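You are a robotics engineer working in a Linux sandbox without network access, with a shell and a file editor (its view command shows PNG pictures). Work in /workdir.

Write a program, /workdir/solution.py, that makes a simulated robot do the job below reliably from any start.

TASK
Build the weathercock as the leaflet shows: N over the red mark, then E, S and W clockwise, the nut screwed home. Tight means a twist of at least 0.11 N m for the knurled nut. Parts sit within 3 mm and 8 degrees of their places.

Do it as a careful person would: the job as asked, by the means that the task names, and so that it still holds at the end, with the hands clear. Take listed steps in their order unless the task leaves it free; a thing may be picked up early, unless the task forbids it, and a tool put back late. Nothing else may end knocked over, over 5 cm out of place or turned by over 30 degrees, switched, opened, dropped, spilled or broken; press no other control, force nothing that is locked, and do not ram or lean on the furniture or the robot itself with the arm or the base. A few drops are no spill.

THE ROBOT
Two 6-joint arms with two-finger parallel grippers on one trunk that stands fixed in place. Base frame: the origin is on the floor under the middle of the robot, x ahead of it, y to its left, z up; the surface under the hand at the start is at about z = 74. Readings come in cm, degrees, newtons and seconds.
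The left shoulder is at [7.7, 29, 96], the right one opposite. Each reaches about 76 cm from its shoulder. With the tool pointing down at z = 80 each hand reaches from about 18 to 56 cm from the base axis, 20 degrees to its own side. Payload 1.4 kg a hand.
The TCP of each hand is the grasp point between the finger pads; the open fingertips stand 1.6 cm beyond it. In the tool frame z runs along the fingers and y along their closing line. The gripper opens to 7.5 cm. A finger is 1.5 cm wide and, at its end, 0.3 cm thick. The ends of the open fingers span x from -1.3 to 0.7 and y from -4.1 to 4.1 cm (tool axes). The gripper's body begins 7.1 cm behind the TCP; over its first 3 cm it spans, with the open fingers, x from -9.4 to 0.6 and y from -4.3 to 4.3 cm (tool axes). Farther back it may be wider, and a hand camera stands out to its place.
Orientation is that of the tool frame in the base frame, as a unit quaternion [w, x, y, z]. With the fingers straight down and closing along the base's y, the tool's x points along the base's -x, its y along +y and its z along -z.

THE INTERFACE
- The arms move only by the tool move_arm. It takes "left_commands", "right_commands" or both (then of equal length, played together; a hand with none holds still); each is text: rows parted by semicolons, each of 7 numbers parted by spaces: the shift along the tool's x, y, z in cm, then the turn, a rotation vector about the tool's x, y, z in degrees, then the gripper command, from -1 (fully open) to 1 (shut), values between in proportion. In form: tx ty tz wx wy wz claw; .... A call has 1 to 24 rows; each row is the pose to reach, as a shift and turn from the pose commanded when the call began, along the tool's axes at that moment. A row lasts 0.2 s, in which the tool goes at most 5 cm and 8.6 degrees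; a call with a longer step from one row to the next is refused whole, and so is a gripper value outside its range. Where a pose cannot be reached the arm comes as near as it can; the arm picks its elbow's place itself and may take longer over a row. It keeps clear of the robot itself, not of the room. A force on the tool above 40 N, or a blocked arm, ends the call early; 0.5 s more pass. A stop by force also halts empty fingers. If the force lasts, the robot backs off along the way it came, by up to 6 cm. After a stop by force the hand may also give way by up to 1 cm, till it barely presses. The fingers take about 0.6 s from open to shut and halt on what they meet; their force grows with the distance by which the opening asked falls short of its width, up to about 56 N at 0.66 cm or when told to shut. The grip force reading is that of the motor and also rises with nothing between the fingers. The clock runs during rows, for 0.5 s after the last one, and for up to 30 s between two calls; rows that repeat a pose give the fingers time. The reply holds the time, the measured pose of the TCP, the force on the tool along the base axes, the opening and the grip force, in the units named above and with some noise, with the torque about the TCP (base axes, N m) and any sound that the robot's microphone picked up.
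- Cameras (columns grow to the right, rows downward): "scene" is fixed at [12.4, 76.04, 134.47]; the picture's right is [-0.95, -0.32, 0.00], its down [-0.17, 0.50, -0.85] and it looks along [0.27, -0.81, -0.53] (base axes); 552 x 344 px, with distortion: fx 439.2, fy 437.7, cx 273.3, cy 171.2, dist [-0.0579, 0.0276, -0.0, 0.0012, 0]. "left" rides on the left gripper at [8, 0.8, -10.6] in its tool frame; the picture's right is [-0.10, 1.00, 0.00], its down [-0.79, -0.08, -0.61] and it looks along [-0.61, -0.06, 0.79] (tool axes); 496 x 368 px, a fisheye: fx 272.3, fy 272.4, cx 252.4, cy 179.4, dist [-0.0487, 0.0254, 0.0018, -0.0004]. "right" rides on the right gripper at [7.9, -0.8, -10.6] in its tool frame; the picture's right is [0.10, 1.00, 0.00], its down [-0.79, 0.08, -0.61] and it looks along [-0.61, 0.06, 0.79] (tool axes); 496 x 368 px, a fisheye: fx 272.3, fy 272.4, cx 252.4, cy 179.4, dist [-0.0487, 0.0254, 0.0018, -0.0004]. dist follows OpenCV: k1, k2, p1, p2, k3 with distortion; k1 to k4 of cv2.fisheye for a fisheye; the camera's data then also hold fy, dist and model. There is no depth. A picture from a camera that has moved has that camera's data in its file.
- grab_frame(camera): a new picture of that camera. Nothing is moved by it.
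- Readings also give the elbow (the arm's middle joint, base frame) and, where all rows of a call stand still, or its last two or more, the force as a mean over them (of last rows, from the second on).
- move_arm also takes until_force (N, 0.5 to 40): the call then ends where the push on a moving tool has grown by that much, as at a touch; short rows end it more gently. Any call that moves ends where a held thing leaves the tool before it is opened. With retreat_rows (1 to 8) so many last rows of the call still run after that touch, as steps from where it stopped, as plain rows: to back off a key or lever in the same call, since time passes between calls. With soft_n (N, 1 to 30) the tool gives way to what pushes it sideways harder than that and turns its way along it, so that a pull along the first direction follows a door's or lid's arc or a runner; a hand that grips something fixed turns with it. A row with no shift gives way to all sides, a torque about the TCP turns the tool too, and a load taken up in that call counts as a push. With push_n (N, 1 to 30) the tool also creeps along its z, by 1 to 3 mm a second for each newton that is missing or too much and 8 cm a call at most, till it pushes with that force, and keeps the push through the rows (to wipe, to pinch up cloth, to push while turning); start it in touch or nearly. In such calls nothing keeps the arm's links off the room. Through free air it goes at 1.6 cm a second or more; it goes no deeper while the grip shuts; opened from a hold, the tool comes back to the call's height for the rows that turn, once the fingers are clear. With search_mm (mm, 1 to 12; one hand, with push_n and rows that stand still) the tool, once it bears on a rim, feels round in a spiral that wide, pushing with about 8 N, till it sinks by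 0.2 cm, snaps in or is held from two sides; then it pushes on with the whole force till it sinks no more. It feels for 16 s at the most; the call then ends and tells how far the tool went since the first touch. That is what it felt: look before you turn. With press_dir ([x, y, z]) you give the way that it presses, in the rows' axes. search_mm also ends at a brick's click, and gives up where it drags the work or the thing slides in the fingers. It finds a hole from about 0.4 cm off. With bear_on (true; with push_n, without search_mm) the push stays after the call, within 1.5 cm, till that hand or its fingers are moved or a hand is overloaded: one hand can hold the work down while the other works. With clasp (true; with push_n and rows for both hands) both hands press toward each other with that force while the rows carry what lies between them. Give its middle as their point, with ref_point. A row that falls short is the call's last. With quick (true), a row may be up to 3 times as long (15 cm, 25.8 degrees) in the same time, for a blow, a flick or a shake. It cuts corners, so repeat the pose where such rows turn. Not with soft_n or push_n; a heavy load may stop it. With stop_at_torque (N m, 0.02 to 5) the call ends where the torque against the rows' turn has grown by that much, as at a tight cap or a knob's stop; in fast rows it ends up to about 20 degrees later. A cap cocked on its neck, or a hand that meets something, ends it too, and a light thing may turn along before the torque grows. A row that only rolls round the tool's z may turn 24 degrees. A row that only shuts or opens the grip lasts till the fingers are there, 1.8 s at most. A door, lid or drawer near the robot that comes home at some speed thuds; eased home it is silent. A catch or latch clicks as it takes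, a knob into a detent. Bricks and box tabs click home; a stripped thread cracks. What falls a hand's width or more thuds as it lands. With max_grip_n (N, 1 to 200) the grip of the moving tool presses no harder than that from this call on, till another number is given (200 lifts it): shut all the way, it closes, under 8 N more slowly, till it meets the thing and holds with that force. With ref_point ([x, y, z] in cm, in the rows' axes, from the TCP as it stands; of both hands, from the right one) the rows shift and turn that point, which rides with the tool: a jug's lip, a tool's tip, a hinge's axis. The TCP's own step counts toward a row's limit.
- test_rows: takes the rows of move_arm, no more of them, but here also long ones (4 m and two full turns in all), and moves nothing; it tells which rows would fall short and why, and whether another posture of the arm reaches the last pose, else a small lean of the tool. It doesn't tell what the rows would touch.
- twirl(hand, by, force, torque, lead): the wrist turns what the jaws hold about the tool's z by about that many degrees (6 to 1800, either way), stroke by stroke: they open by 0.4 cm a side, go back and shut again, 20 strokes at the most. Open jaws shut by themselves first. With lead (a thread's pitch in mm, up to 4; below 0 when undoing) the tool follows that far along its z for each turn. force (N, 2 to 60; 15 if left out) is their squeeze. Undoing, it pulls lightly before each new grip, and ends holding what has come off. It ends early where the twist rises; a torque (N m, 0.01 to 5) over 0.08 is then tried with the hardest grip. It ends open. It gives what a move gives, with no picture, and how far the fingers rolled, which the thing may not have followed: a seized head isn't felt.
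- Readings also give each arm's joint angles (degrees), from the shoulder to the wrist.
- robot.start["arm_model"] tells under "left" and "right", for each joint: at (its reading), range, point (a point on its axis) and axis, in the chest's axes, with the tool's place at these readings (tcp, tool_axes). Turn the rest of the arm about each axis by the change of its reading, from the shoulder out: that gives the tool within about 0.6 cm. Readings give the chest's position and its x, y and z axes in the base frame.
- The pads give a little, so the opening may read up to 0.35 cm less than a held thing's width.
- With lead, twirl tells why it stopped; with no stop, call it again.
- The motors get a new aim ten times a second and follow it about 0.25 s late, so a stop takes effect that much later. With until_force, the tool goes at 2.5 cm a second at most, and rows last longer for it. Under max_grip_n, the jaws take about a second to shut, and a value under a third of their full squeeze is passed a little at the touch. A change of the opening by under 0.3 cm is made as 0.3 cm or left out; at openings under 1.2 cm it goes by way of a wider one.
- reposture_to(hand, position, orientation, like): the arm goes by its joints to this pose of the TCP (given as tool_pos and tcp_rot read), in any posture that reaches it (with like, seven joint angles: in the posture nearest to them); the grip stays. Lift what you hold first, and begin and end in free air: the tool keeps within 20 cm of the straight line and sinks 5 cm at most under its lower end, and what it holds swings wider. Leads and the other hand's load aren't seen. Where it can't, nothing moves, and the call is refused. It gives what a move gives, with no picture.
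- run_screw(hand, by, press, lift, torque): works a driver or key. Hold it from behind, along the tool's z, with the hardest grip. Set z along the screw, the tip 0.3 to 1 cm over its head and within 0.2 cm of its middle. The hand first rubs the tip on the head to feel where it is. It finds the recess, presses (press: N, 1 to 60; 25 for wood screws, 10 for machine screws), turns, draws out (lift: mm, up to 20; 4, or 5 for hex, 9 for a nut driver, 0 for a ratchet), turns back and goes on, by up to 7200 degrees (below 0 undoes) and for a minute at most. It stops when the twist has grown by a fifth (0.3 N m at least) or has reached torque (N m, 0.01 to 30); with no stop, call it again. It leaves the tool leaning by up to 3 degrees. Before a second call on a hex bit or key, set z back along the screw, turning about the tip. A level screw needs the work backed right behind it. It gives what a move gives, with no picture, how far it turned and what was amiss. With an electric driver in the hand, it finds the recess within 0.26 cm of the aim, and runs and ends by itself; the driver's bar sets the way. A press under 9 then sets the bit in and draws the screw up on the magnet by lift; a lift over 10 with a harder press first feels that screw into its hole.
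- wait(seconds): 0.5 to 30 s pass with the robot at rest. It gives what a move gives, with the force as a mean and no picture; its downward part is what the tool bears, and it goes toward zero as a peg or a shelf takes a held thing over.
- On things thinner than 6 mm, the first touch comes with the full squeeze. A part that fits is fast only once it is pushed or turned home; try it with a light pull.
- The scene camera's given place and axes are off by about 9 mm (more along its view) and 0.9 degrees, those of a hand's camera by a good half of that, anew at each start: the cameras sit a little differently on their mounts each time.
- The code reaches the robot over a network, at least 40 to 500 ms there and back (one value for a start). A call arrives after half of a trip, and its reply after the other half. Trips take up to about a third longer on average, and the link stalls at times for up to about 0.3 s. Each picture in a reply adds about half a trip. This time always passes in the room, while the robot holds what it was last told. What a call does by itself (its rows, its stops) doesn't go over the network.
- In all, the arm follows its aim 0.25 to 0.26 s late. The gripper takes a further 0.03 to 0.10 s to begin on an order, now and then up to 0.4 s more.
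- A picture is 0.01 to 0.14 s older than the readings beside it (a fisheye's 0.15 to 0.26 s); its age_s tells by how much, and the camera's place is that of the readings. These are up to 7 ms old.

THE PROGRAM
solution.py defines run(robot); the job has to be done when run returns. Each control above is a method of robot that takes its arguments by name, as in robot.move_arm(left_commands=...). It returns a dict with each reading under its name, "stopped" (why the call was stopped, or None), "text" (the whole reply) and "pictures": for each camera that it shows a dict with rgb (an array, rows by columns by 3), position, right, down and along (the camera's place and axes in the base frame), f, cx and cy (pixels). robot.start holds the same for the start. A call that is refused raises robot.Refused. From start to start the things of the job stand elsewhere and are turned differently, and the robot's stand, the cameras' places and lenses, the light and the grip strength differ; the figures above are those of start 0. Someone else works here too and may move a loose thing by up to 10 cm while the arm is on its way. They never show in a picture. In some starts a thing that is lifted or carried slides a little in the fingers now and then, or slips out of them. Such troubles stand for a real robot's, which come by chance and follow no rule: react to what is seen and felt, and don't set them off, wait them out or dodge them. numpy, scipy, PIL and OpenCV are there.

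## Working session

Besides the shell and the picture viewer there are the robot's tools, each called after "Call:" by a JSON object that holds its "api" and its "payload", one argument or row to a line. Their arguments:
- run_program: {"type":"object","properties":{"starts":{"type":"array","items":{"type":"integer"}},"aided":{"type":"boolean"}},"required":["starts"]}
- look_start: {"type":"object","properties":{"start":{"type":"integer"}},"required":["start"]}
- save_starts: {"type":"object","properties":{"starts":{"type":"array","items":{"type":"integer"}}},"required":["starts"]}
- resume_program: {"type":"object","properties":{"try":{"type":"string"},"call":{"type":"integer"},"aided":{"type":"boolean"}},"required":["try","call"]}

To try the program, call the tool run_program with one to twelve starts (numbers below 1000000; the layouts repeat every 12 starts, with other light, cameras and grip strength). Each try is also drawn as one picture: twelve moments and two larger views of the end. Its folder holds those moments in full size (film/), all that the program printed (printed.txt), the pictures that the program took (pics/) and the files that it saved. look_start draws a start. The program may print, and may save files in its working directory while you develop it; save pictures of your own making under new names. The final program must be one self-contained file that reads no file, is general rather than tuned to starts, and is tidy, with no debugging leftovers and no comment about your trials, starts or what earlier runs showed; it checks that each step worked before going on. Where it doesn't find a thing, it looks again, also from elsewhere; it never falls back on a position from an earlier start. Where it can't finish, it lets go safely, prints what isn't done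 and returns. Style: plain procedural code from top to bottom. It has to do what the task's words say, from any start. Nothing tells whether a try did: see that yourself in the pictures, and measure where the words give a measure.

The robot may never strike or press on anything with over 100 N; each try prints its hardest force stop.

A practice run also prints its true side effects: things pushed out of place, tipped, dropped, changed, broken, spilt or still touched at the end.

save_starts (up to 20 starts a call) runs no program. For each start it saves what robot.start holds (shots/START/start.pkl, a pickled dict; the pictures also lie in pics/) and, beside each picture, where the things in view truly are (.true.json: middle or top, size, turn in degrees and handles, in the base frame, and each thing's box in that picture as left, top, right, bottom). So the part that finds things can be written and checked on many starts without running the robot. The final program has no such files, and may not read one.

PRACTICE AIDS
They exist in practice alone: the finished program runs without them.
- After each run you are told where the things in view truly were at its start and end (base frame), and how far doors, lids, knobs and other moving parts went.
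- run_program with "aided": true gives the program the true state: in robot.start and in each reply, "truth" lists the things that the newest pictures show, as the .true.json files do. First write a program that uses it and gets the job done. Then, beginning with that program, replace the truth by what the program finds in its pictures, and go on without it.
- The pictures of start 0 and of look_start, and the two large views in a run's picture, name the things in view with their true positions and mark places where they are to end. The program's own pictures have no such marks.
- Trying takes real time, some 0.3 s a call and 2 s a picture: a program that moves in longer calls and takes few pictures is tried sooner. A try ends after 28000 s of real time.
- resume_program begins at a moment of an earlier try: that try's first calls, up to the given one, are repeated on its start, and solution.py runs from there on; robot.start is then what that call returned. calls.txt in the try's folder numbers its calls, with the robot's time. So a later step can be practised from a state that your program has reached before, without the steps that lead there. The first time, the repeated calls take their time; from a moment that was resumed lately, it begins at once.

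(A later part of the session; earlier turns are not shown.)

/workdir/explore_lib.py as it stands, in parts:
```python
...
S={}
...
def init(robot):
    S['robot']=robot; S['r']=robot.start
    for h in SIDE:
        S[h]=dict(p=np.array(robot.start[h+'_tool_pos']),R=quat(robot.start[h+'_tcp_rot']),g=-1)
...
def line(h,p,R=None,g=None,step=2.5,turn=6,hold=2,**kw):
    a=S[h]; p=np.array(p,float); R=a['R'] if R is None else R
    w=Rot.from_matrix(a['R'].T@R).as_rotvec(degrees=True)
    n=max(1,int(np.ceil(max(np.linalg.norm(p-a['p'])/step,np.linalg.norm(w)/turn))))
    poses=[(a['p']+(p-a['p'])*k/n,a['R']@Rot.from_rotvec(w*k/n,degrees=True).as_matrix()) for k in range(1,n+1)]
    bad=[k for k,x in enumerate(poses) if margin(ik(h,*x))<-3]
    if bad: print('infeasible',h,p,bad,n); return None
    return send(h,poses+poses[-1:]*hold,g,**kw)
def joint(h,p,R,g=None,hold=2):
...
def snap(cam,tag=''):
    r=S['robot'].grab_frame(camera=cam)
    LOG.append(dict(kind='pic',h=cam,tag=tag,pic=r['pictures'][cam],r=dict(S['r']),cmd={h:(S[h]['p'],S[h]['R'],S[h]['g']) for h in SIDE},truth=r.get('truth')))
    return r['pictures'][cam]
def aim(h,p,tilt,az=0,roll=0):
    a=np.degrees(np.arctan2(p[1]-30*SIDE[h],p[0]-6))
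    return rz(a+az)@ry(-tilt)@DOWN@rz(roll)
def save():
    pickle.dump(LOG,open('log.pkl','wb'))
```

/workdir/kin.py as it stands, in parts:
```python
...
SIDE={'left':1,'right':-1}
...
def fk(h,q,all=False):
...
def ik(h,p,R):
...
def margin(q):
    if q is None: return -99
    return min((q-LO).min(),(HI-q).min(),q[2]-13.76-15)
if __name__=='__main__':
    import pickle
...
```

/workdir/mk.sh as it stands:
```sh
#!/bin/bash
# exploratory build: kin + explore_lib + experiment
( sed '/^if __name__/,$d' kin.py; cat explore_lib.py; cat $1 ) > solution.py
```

Call:
{"api": "run_program", "payload": {
  "starts": [0],
  "aided": true
}}

```text
start 0: the program ran to its end; ended at 125 s after 83 calls; force stops 0; side effects: none; picture: runs/004_start0/film.png
truly, at the start (base frame, cm): large copper ball middle [54.5, 34.2, 76.3], turned -177.0 degrees; compass hub middle [29.0, -3.4, 75.5], turned -35.0 degrees; north arm middle [60.9, 13.8, 74.6], turned 27.0 degrees; east arm middle [44.9, 14.4, 74.6], turned -1.0 degrees; south arm middle [34.9, 16.6, 74.6], turned -29.0 degrees; west arm middle [43.0, -3.2, 74.6], turned -67.0 degrees; small copper ball middle [47.5, -29.6, 75.6], turned 73.0 degrees; bearing ring middle [55.6, -23.0, 74.4], turned -138.0 degrees; wind arrow middle [27.9, -21.9, 75.2], turned 45.0 degrees; copper cockerel middle [64.9, -26.6, 79.1], turned -64.0 degrees; knurled nut middle [59.1, -15.2, 74.6], turned -43.0 degrees; weathercock foot middle [54.0, -4.0, 83.8], turned -90.0 degrees
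truly, at the end (base frame, cm): large copper ball middle [52.7, 41.4, 76.3], turned -175.0 degrees; compass hub middle [29.0, -3.3, 75.5], turned -36.0 degrees; north arm middle [60.9, 13.8, 74.6], turned 27.0 degrees; east arm middle [44.9, 14.4, 74.6], turned -1.0 degrees; south arm middle [34.9, 16.6, 74.6], turned -29.0 degrees; west arm middle [43.0, -3.2, 74.6], turned -67.0 degrees; small copper ball middle [47.5, -29.6, 75.6], turned 73.0 degrees; bearing ring middle [55.6, -23.0, 74.4], turned -138.0 degrees; wind arrow middle [27.9, -21.9, 75.2], turned 45.0 degrees; copper cockerel middle [64.9, -26.6, 79.1], turned -64.0 degrees; knurled nut middle [59.1, -15.2, 74.6], turned -43.0 degrees; weathercock foot middle [54.0, -4.0, 83.8], turned -90.0 degrees
```

```bash
cd /workdir; ls runs/004_start0; cat runs/004_start0/printed.txt; cat > sheet.py <<'E'
import pickle,sys,numpy as np,cv2
def sheet(ims,cols,out,scale=1,labels=None):
    ims=[cv2.resize(np.ascontiguousarray(i),None,fx=scale,fy=scale,interpolation=cv2.INTER_CUBIC) for i in ims]
    if labels: 
        for i,l in zip(ims,labels): cv2.putText(i,str(l),(30,22),0,0.6,(255,0,0),2)
    H=max(i.shape[0] for i in ims);W=max(i.shape[1] for i in ims)
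    ims=[cv2.copyMakeBorder(i,0,H-i.shape[0],0,W-i.shape[1],0) for i in ims]
    while len(ims)%cols: ims.append(ims[0]*0)
    cv2.imwrite(out,np.vstack([np.hstack(ims[i:i+cols]) for i in range(0,len(ims),cols)])[...,::-1])
def pics(run): return [e for e in pickle.load(open(run+'/log.pkl','rb')) if e['kind']=='pic']
if __name__=='__main__':
    P=pics(sys.argv[1]); idx=eval(sys.argv[2]); cols=int(sys.argv[3]); sc=float(sys.argv[4])
    sheet([P[i]['pic']['rgb'][::-1,::-1] if P[i]['h']!='scene' else P[i]['pic']['rgb'] for i in idx],cols,'v/a.png',sc,[f"{i} {P[i]['tag']}" for i in idx])
E
python3 sheet.py runs/004_start0 "[1,2,3,4,5,6]" 2 2
```

```text
calls.txt
film
film.png
log.pkl
pics
printed.txt
solution.py
```

View /workdir/v/a.png

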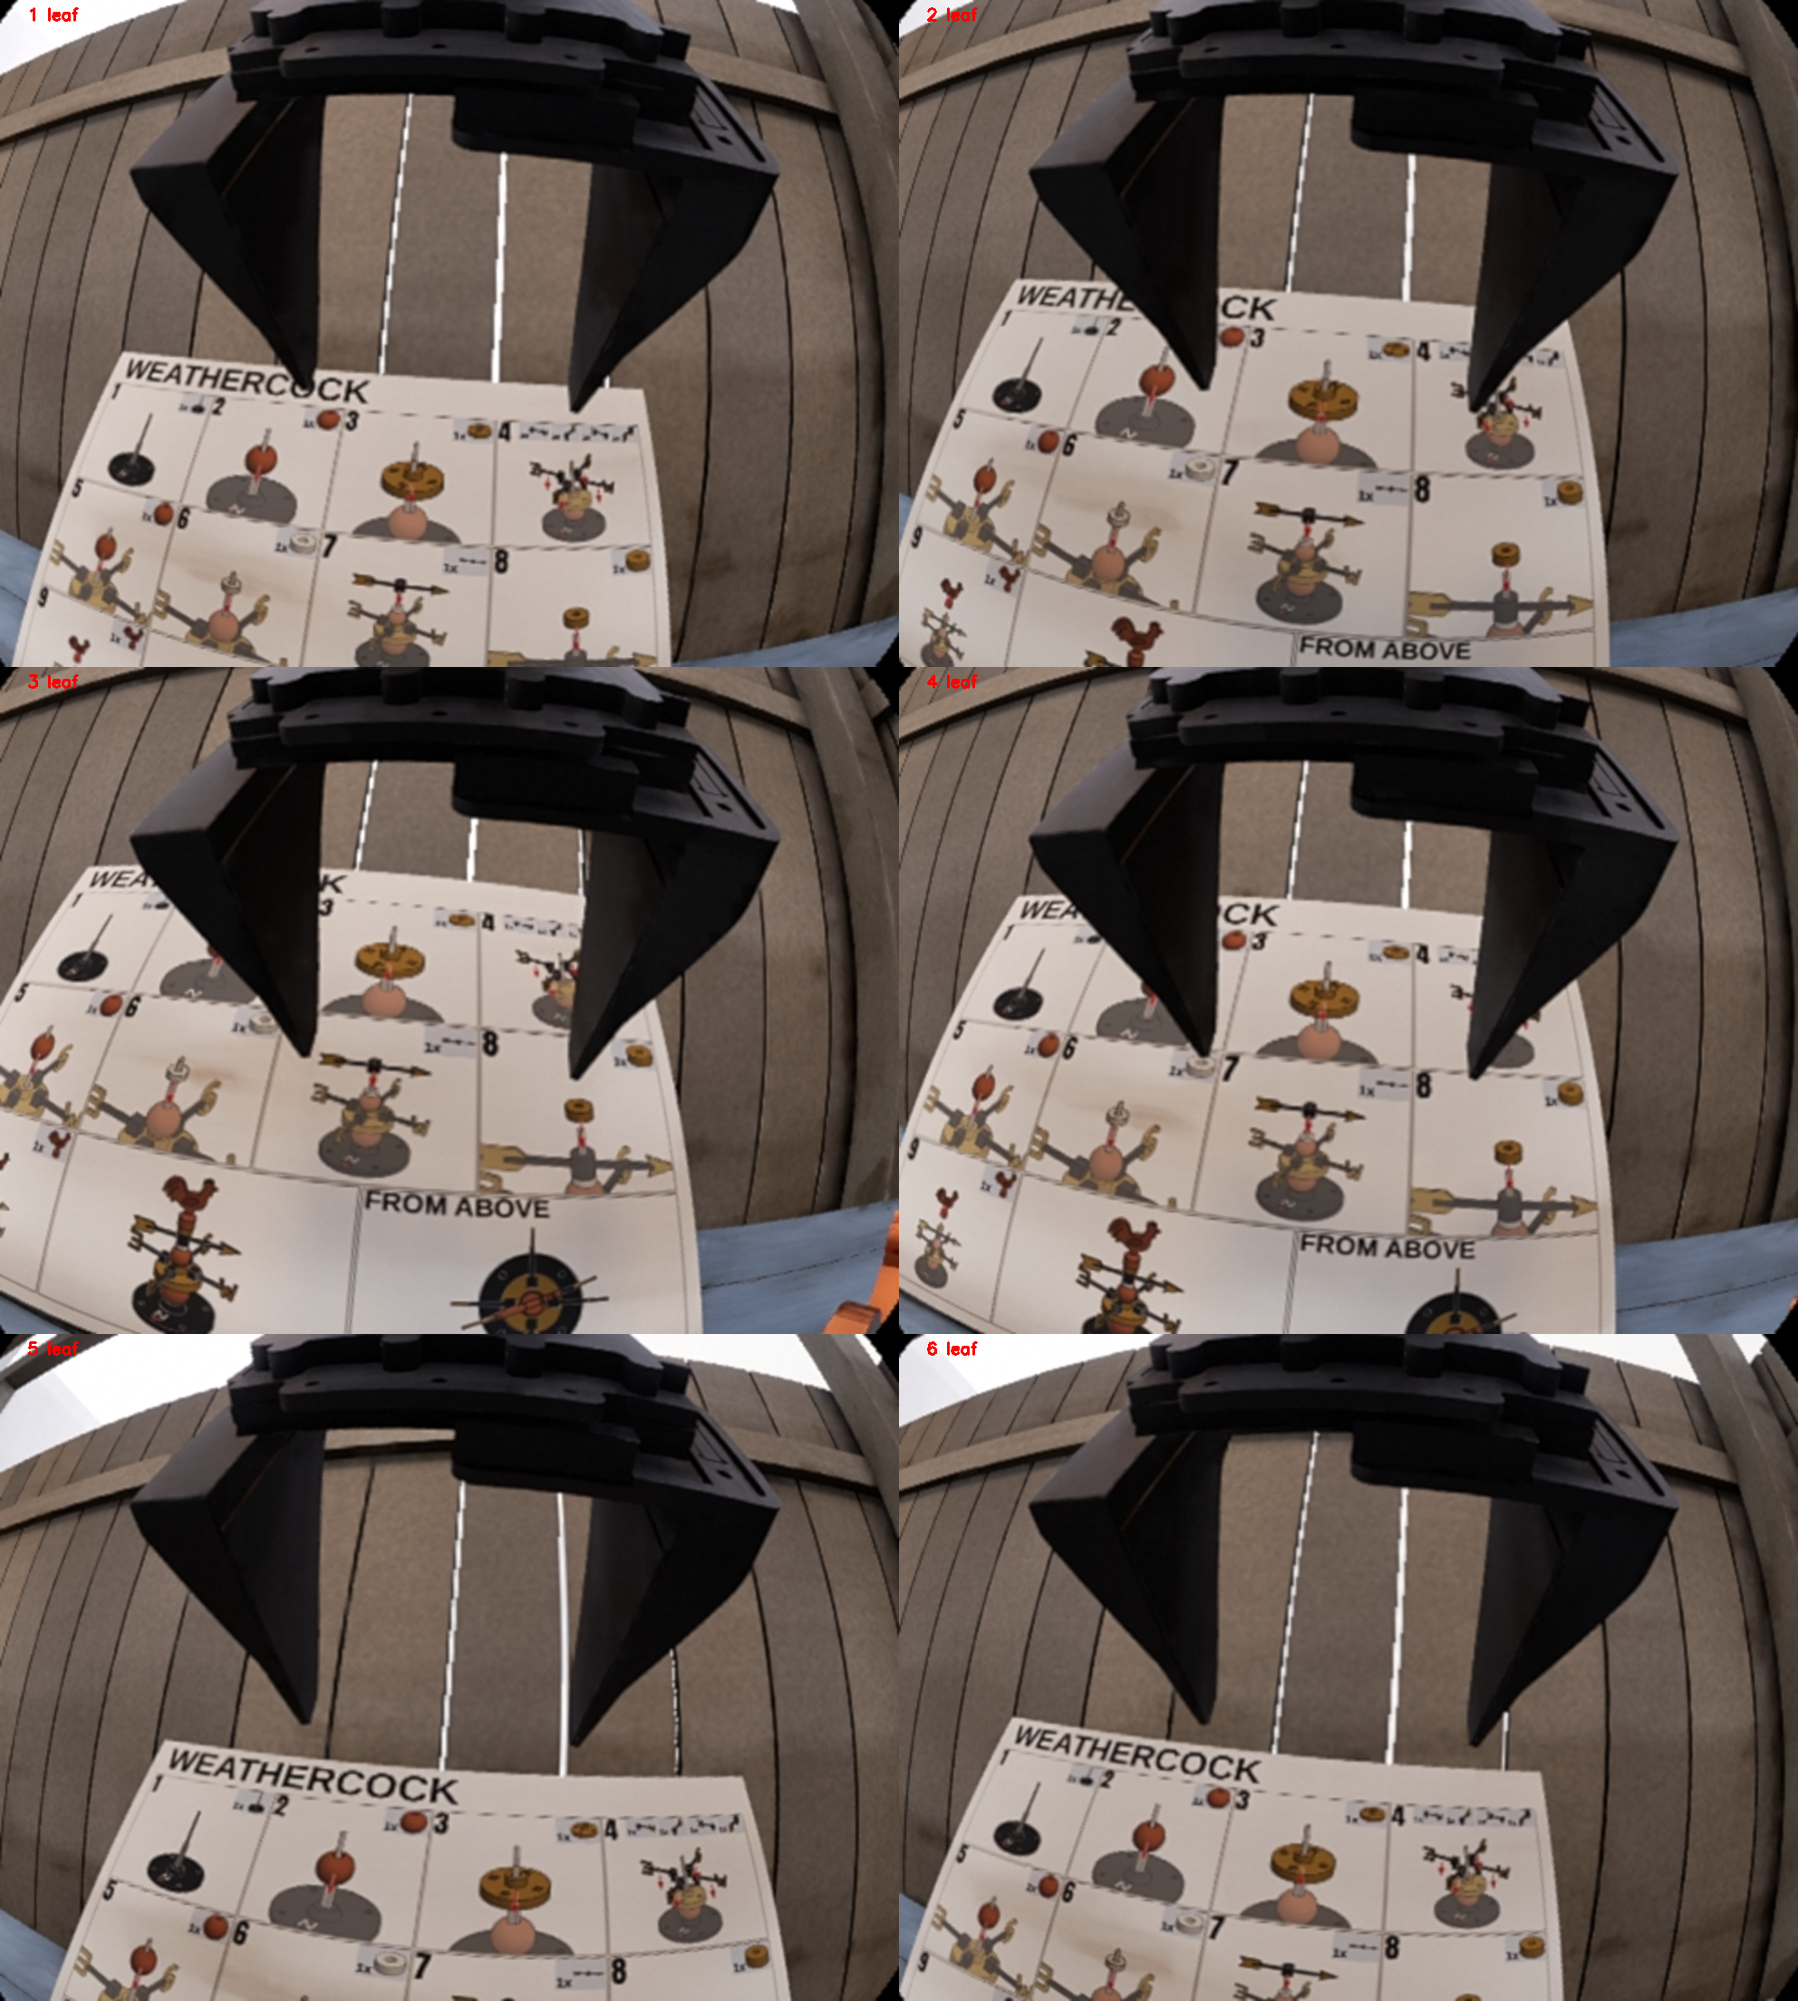

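```bash
cd /workdir; python3 sheet.py runs/004_start0 "range(8,24)" 4 0.95; cp v/a.png v/b.png;  python3 sheet.py runs/004_start0 "range(24,40)" 4 0.95
```

```text
(no output)
```

View /workdir/v/b.png

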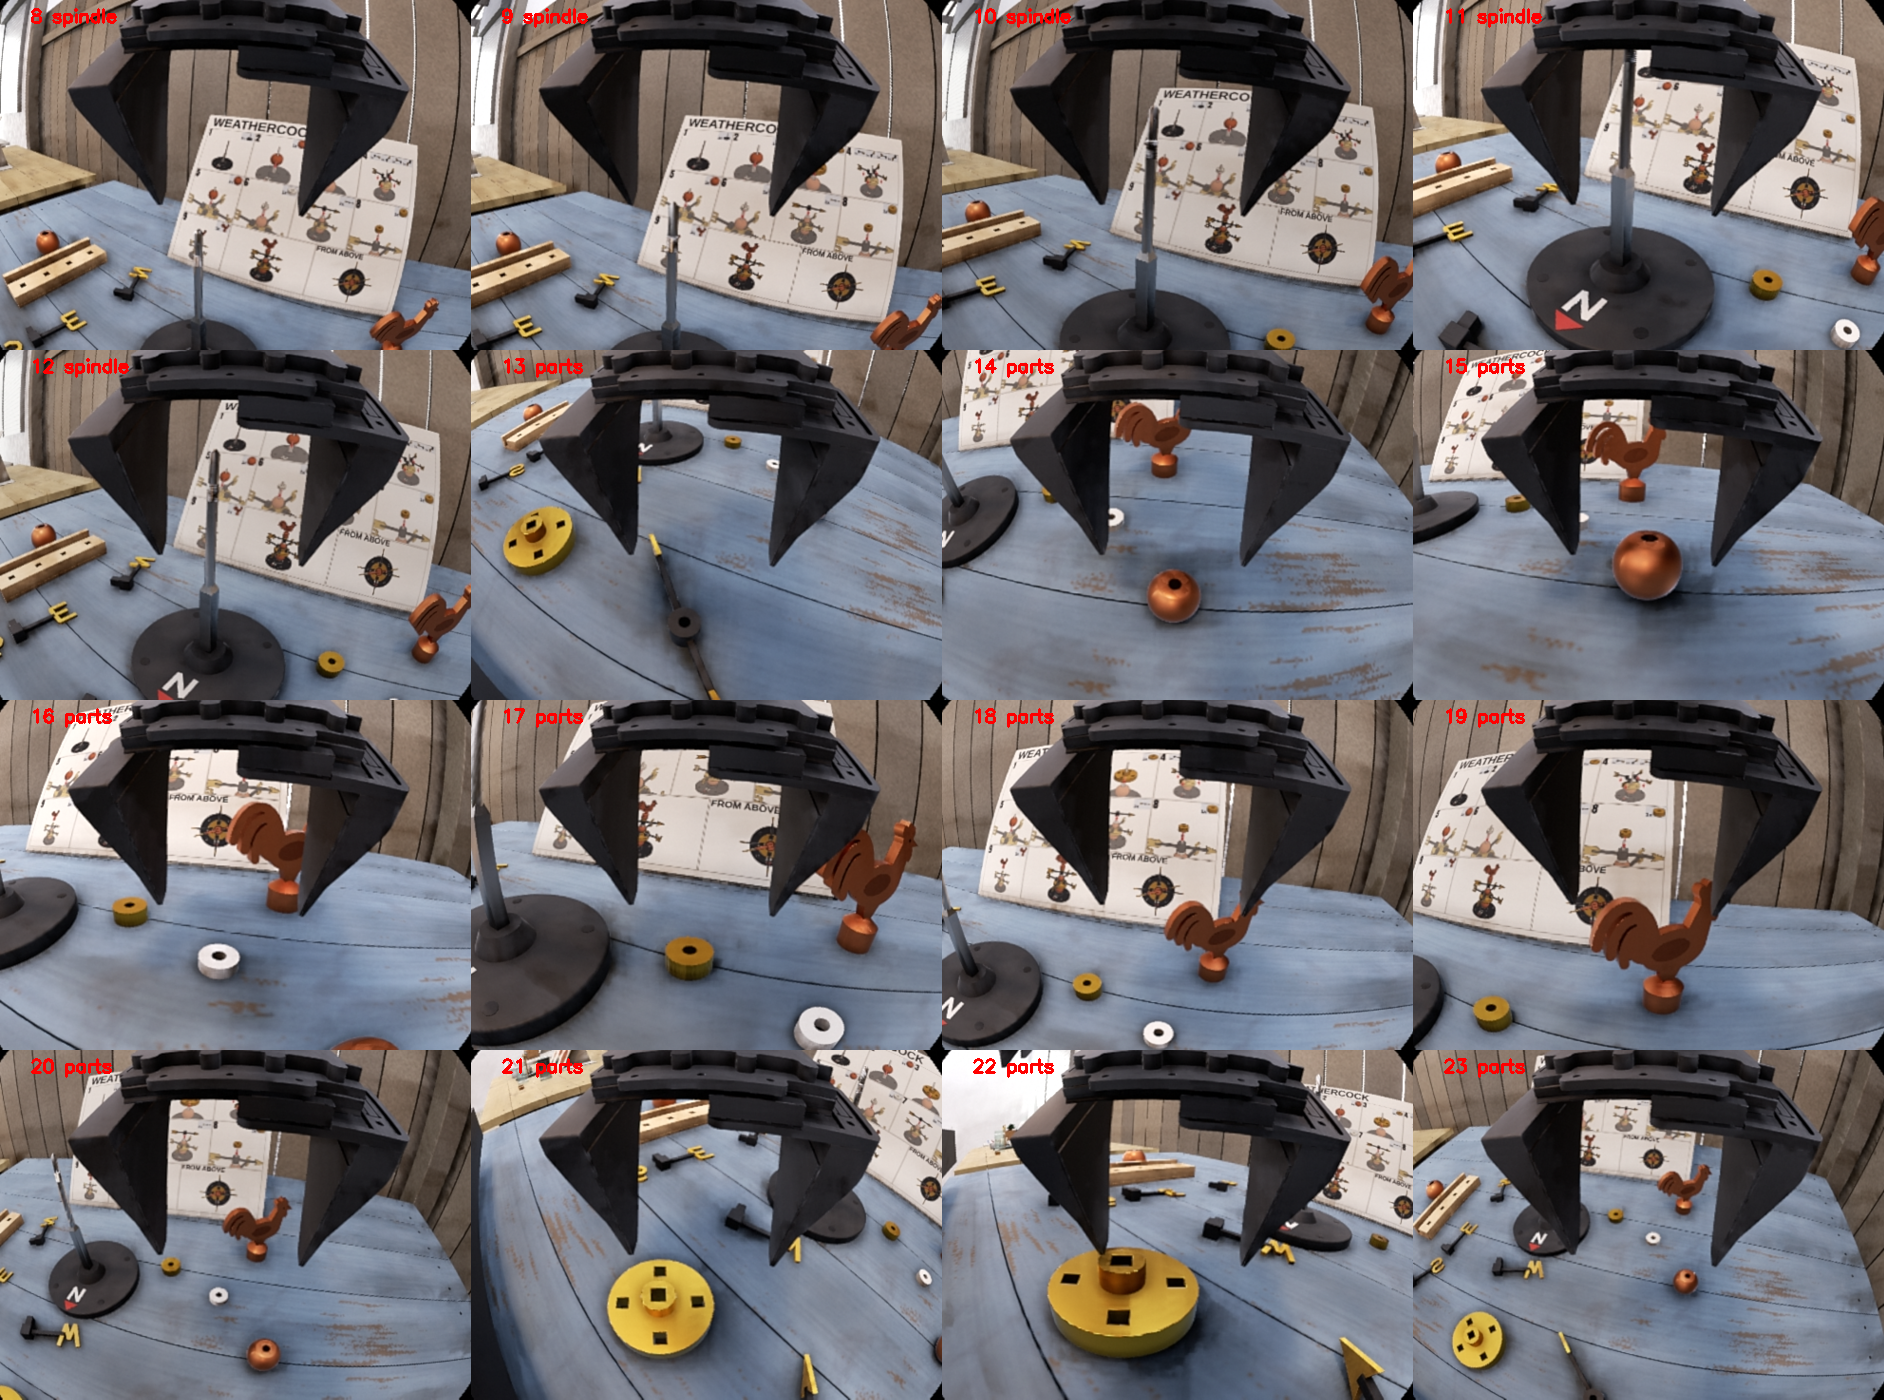

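View /workdir/v/a.png

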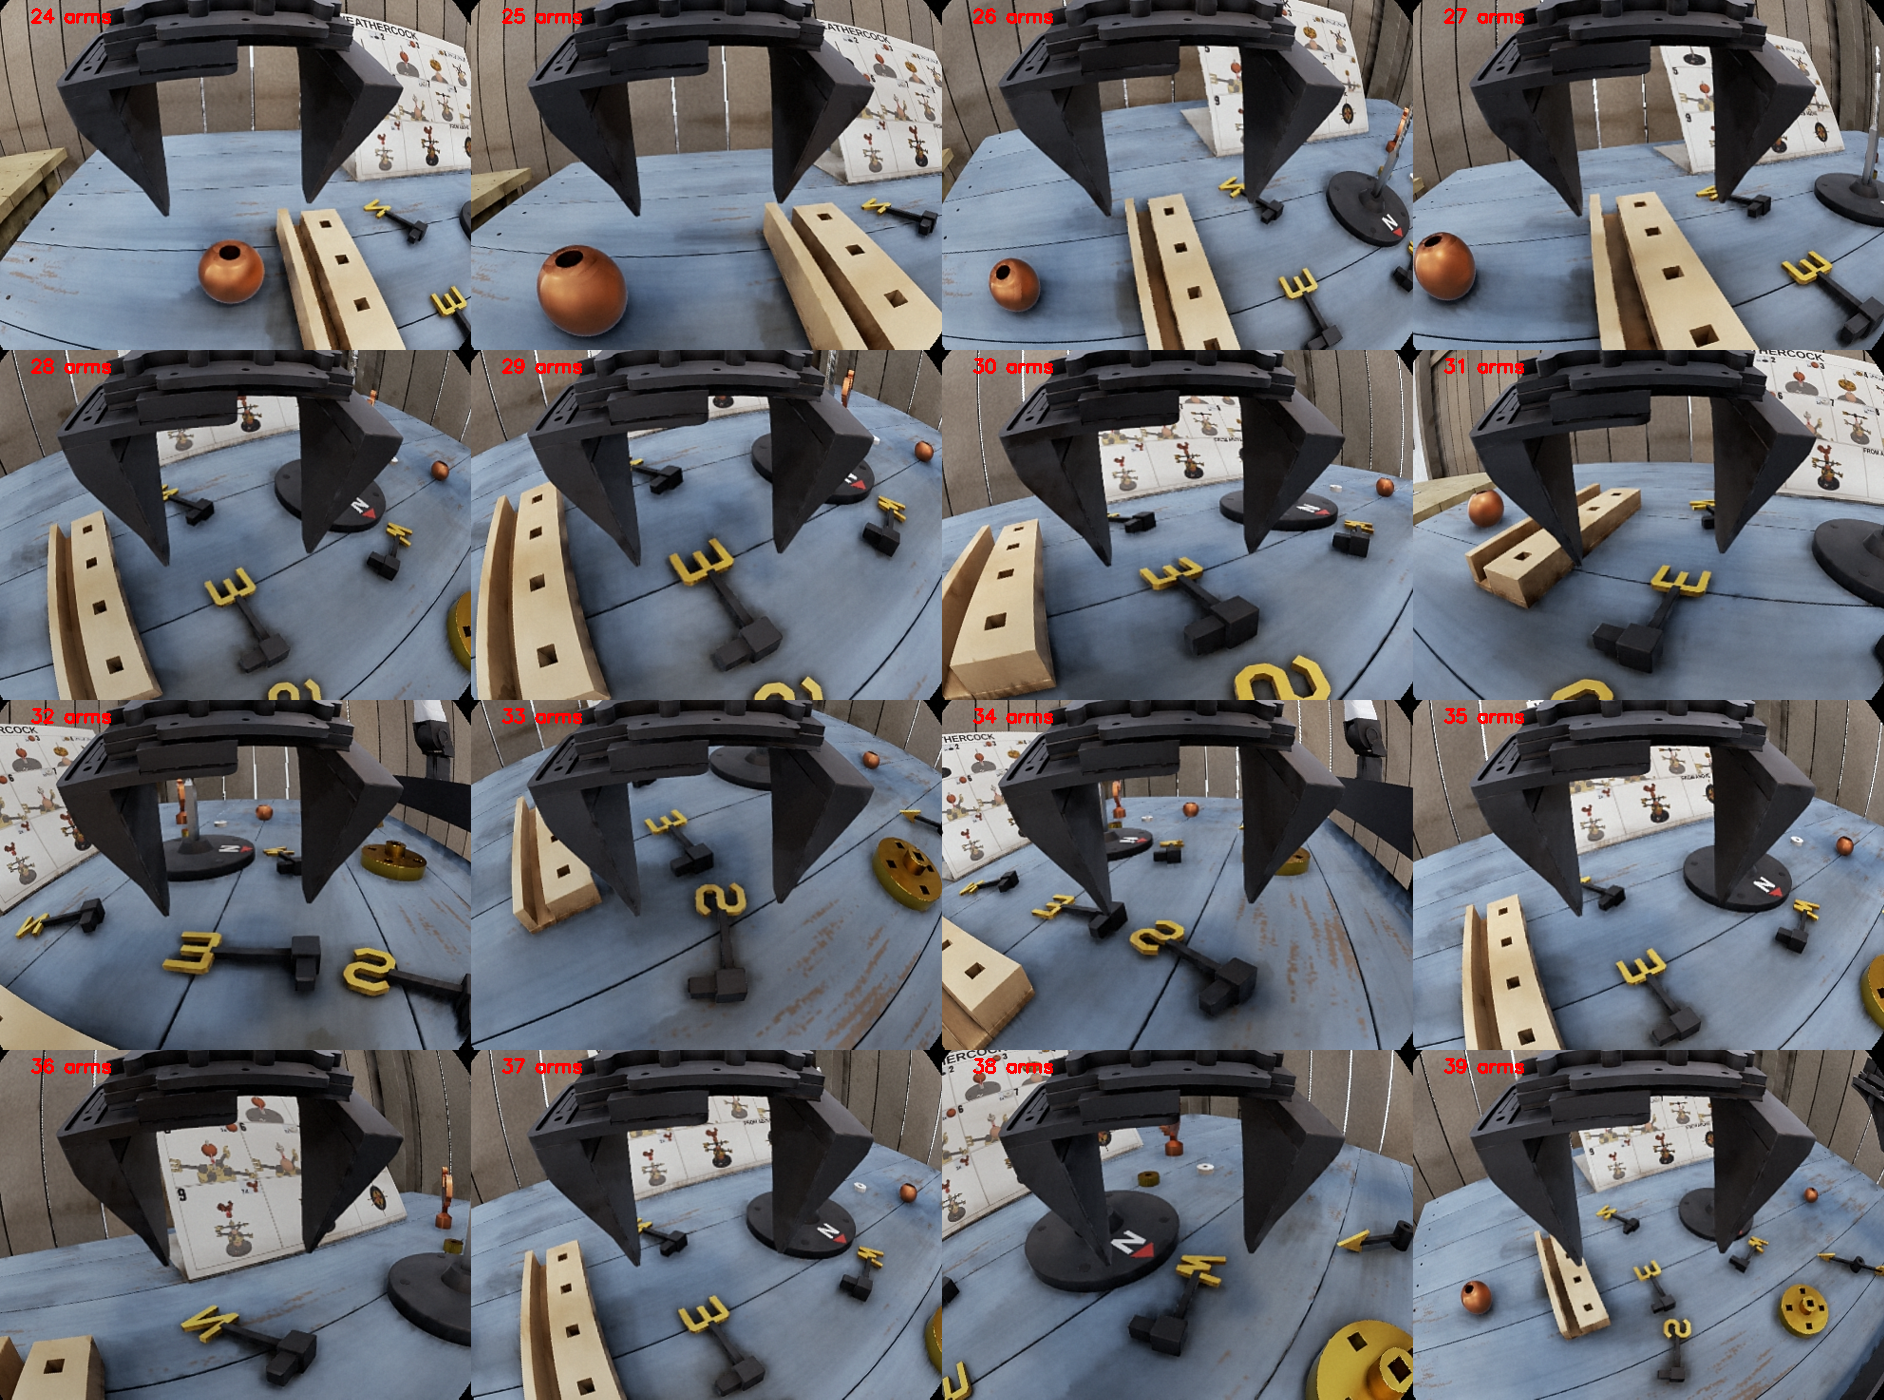

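```bash
cd /workdir; python3 - <<'E'
from sheet import *
P=pics('runs/004_start0')
def crop(i,x,y,w,h,s,g=0.6):
    im=P[i]['pic']['rgb'][::-1,::-1][y:y+h,x:x+w]
    im=(255*(im/255.)**g).astype(np.uint8)
    return cv2.resize(im,None,fx=s,fy=s,interpolation=cv2.INTER_CUBIC)
sheet([crop(32,160,215,200,150,3),crop(30,180,200,200,150,3),crop(31,150,210,200,150,3),crop(22,90,190,200,150,3),crop(10,120,90,200,150,3),crop(11,120,150,200,150,3),crop(36,170,218,200,150,3),crop(38,140,190,200,150,3),crop(19,170,180,200,150,3)],3,'v/a.png')
E
```

```text
(no output)
```

View /workdir/v/a.png

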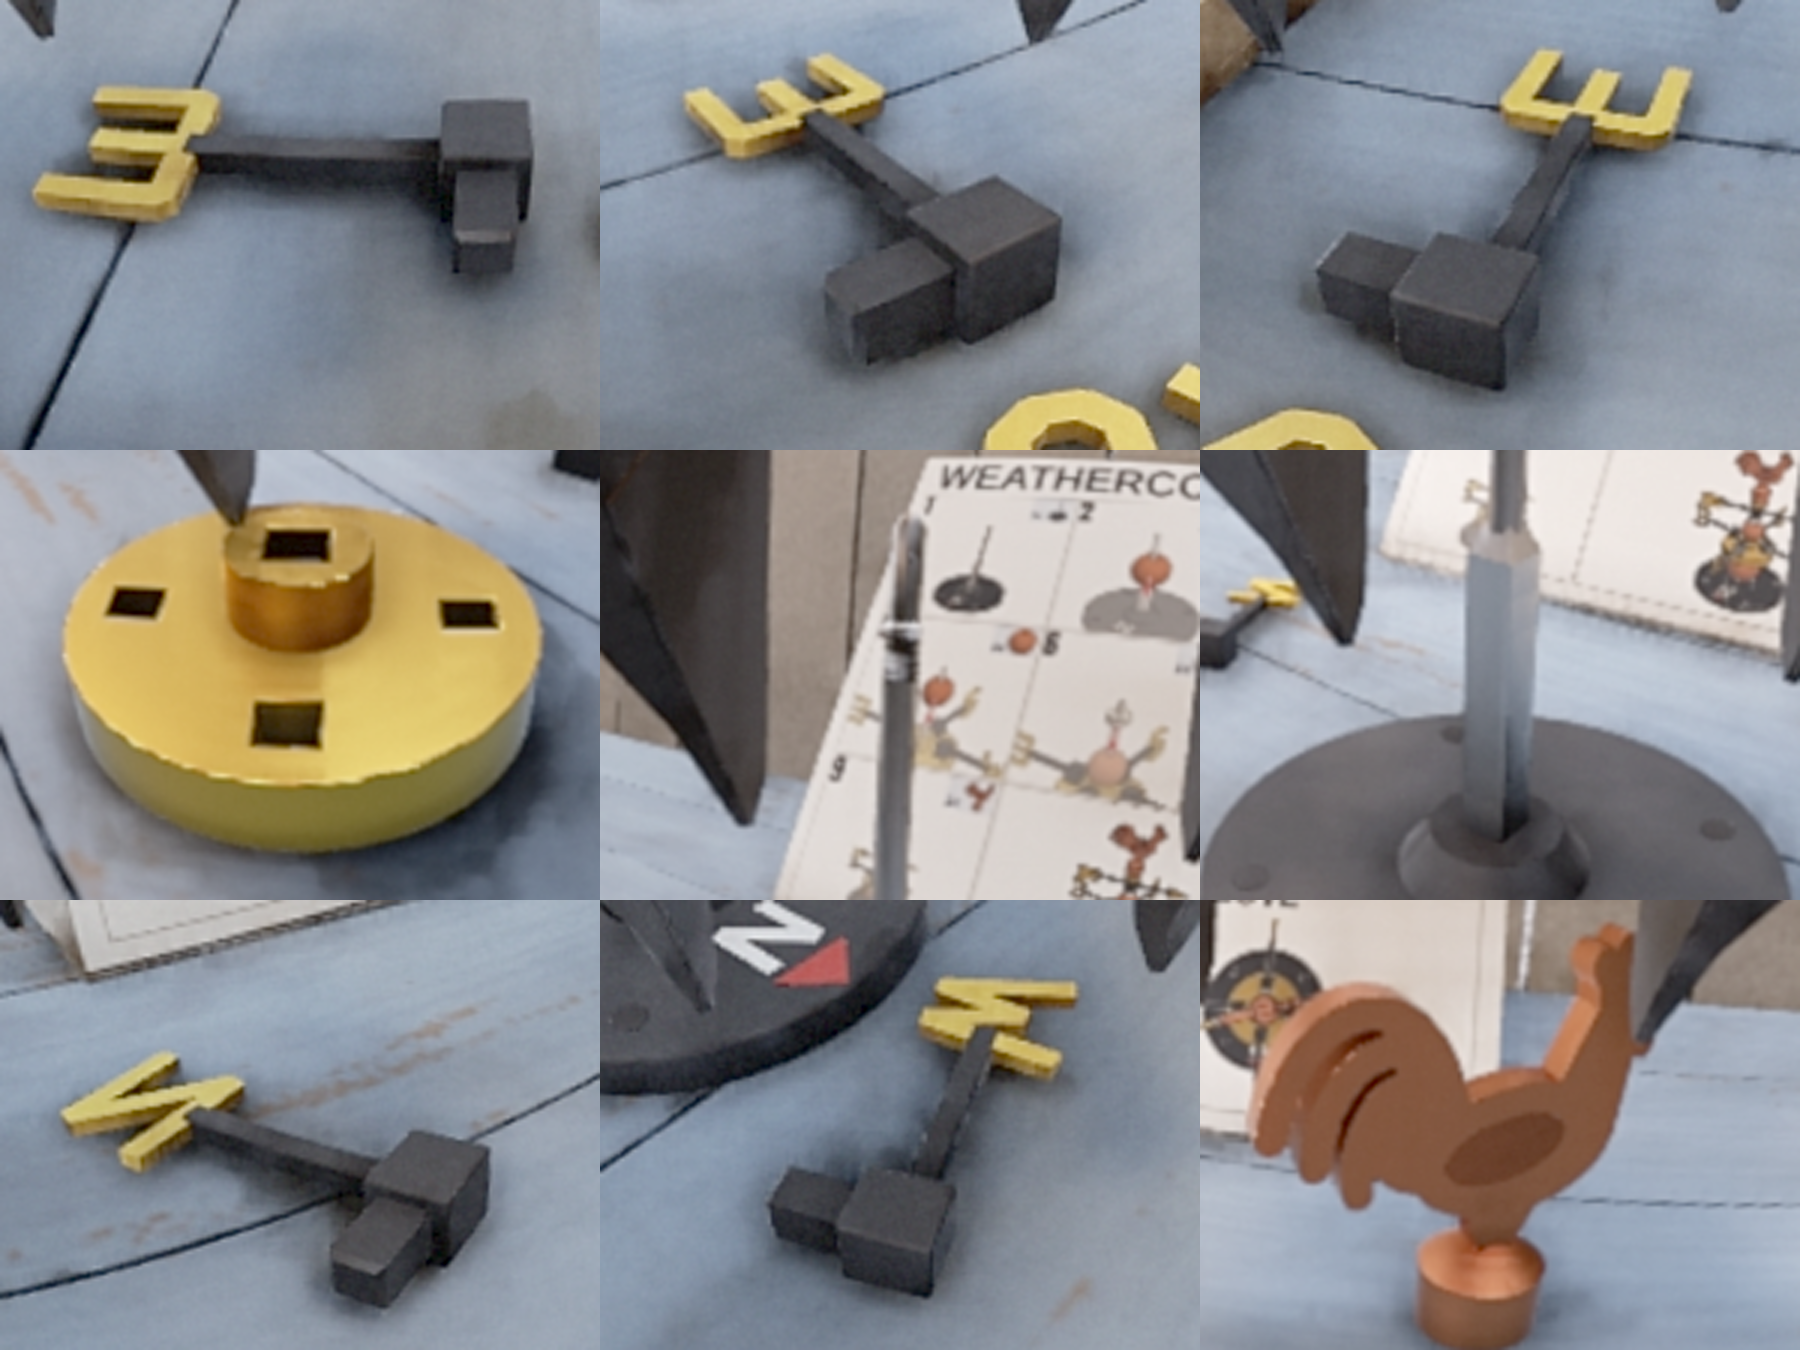

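```bash
cd /workdir; cat > e3.py <<'E'
def safe(h,p,R):
    for loc in ([0,0,1.6],[8,0,-10.6],[-9,4,-7],[-9,-4,-7],[-4.4,0,-17],[0,4,0],[0,-4,0]):
        x=p+R@loc
        if x[2]<88 or x[0]>66 or x[0]<20: return False
        if np.hypot(x[0]-54,x[1]-FY)<14 and x[2]<99: return False
    return True
def run(robot):
    global FY
    FY=[t for t in robot.start['truth'] if 'foot' in t['name']][0]['centre'][1] if isinstance(robot.start['truth'],list) else 0
    init(robot); rng=np.random.default_rng(1)
    for h,o in (('left','right'),('right','left')):
        joint(o,[25,48*SIDE[o],98],aim(o,[25,48*SIDE[o]],10))
        joint(h,[36,18*SIDE[h],96],aim(h,[36,18*SIDE[h]],15)); snap(h,'home')
        home=ik(h,S[h]['p'],S[h]['R']); n=0
        while n<55:
            q0=ik(h,S[h]['p'],S[h]['R'])
            q=q0+rng.normal(size=6)*[12,10,15,18,16,28]
            if margin(q)<4: continue
            p,R=fk(h,q)
            if not(-12<p[1]*SIDE[h]<45) or p[2]>106 or (R@[-.61,0,.79])[2]>-0.3 or (R@[-.61,0,.79])[0]<-0.1: continue
            if not all(safe(h,*fk(h,q0+(q-q0)*t)) for t in np.linspace(0.1,1,8)): continue
            joint(h,p,R,hold=3); snap(h,'walk'); n+=1
        # hysteresis: come back to one pose from both sides of each joint
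        p,R=S[h]['p'],S[h]['R']; line(h,p+[0,0,max(0,100-p[2])]) 
        p,R=fk(h,home)
        for j in range(6):
            for s in (1,-1):
                q=home.copy(); q[j]+=s*5
                joint(h,*fk(h,q)); joint(h,p,R,hold=3); snap(h,'hyst%d%+d'%(j,s))
        for g in (-0.5,0,0.5,0.8,1):
            line(h,p,R,g=g,hold=6); snap(h,'grip')
        line(h,p,R,g=-1,hold=4)
    save()
E
./mk.sh e3.py; python3 -c "
from sheet import *
print(pics('runs/004_start0')[5]['truth'])"
```

```text
[{'name': 'large copper ball', 'centre': [54.5, 34.2, 76.3], 'size': [5.4, 5.1, 4.6], 'yaw': -177.0, 'tilt': 0, 'foot_top_z': [74.0, 78.6]}, {'name': 'compass hub', 'centre': [29.0, -3.4, 75.5], 'size': [8.6, 8.6, 3.0], 'yaw': -35.0, 'tilt': 0, 'foot_top_z': [74.0, 77.0]}, {'name': 'north arm', 'centre': [60.9, 13.8, 74.6], 'size': [8.9, 1.6, 4.2], 'yaw': 27.0, 'tilt': 90, 'foot_top_z': [73.4, 75.7]}, {'name': 'east arm', 'centre': [44.9, 14.4, 74.6], 'size': [8.9, 1.6, 4.2], 'yaw': -1.0, 'tilt': 90, 'foot_top_z': [73.4, 75.7]}, {'name': 'south arm', 'centre': [34.9, 16.6, 74.6], 'size': [9.0, 1.6, 4.2], 'yaw': -29.0, 'tilt': 90, 'foot_top_z': [73.4, 75.7]}, {'name': 'west arm', 'centre': [43.0, -3.2, 74.6], 'size': [9.1, 1.6, 4.3], 'yaw': -67.0, 'tilt': 90, 'foot_top_z': [73.4, 75.7]}, {'name': 'small copper ball', 'centre': [47.5, -29.6, 75.6], 'size': [3.8, 3.6, 3.2], 'yaw': 73.0, 'tilt': 0, 'foot_top_z': [74.0, 77.2]}, {'name': 'bearing ring', 'centre': [55.6, -23.0, 74.4], 'size': [2.4, 2.4, 0.8], 'yaw': -138.0, 'tilt': 0, 'foot_top_z': [74.0, 74.8]}, {'name': 'wind arrow', 'centre': [27.9, -21.9, 75.2], 'size': [20.4, 2.4, 2.4], 'yaw': 45.0, 'tilt': 0, 'foot_top_z': [74.0, 76.4]}, {'name': 'copper cockerel', 'centre': [64.9, -26.6, 79.1], 'size': [10.0, 3.2, 10.3], 'yaw':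 -64.0, 'tilt': 0, 'foot_top_z': [74.0, 84.3]}, {'name': 'knurled nut', 'centre': [59.1, -15.2, 74.6], 'size': [2.8, 2.8, 1.2], 'yaw': -43.0, 'tilt': 0, 'foot_top_z': [74.0, 75.2]}, {'name': 'leaflet', 'centre': [81.8, -5.8, 87.3], 'size': [42.0, 19.3, 26.5], 'yaw': -87.0, 'tilt': 0, 'foot_top_z': [74.0, 100.5]}, {'name': 'weathercock foot', 'centre': [54.0, -4.0, 83.8], 'size': [15.0, 15.0, 19.6], 'yaw': -90.0, 'tilt': 0, 'foot_top_z': [74.0, 93.6]}]
```

Call:
{"api": "run_program", "payload": {
  "starts": [0,12],
  "aided": true
}}

```text
start 0: the program ran to its end; ended at 467 s after 322 calls; force stops 0; side effects: none; picture: runs/005_start0/film.png
truly, at the start (base frame, cm): large copper ball middle [54.5, 34.2, 76.3], turned -177.0 degrees; compass hub middle [29.0, -3.4, 75.5], turned -35.0 degrees; north arm middle [60.9, 13.8, 74.6], turned 27.0 degrees; east arm middle [44.9, 14.4, 74.6], turned -1.0 degrees; south arm middle [34.9, 16.6, 74.6], turned -29.0 degrees; west arm middle [43.0, -3.2, 74.6], turned -67.0 degrees; small copper ball middle [47.5, -29.6, 75.6], turned 73.0 degrees; bearing ring middle [55.6, -23.0, 74.4], turned -138.0 degrees; wind arrow middle [27.9, -21.9, 75.2], turned 45.0 degrees; copper cockerel middle [64.9, -26.6, 79.1], turned -64.0 degrees; knurled nut middle [59.1, -15.2, 74.6], turned -43.0 degrees; weathercock foot middle [54.0, -4.0, 83.8], turned -90.0 degrees
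truly, at the end (base frame, cm): large copper ball middle [54.5, 34.2, 76.3], turned -177.0 degrees; compass hub middle [29.0, -3.4, 75.5], turned -35.0 degrees; north arm middle [60.9, 13.8, 74.6], turned 27.0 degrees; east arm middle [44.9, 14.4, 74.6], turned -1.0 degrees; south arm middle [34.9, 16.6, 74.6], turned -29.0 degrees; west arm middle [43.0, -3.2, 74.6], turned -67.0 degrees; small copper ball middle [47.5, -29.6, 75.6], turned 73.0 degrees; bearing ring middle [55.6, -23.0, 74.4], turned -138.0 degrees; wind arrow middle [27.9, -21.9, 75.2], turned 45.0 degrees; copper cockerel middle [64.9, -26.6, 79.1], turned -64.0 degrees; knurled nut middle [59.1, -15.2, 74.6], turned -43.0 degrees; weathercock foot middle [54.0, -4.0, 83.8], turned -90.0 degrees

start 12: the program ran to its end; ended at 501 s after 322 calls; force stops 0; side effects: none; picture: runs/005_start12/film.png
truly, at the start (base frame, cm): large copper ball middle [54.5, 34.2, 76.3], turned -177.0 degrees; compass hub middle [29.0, -3.4, 75.5], turned -35.0 degrees; north arm middle [60.9, 13.8, 74.6], turned 27.0 degrees; east arm middle [44.9, 14.4, 74.6], turned -1.0 degrees; south arm middle [34.9, 16.6, 74.6], turned -29.0 degrees; west arm middle [43.0, -3.2, 74.6], turned -67.0 degrees; small copper ball middle [47.5, -29.6, 75.6], turned 73.0 degrees; bearing ring middle [55.6, -23.0, 74.4], turned -138.0 degrees; wind arrow middle [27.9, -21.9, 75.2], turned 45.0 degrees; copper cockerel middle [64.9, -26.6, 79.1], turned -64.0 degrees; knurled nut middle [59.1, -15.2, 74.6], turned -43.0 degrees; weathercock foot middle [54.0, -4.0, 83.8], turned -90.0 degrees
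truly, at the end (base frame, cm): large copper ball middle [54.5, 34.2, 76.3], turned -177.0 degrees; compass hub middle [29.0, -3.4, 75.5], turned -35.0 degrees; north arm middle [60.9, 13.8, 74.6], turned 27.0 degrees; east arm middle [44.9, 14.4, 74.6], turned -1.0 degrees; south arm middle [34.9, 16.6, 74.6], turned -29.0 degrees; west arm middle [43.0, -3.2, 74.6], turned -67.0 degrees; small copper ball middle [47.5, -29.6, 75.6], turned 73.0 degrees; bearing ring middle [55.6, -23.0, 74.4], turned -138.0 degrees; wind arrow middle [27.9, -21.9, 75.2], turned 45.0 degrees; copper cockerel middle [64.9, -26.6, 79.1], turned -64.0 degrees; knurled nut middle [59.1, -15.2, 74.6], turned -43.0 degrees; weathercock foot middle [54.0, -4.0, 83.8], turned -90.0 degrees
```

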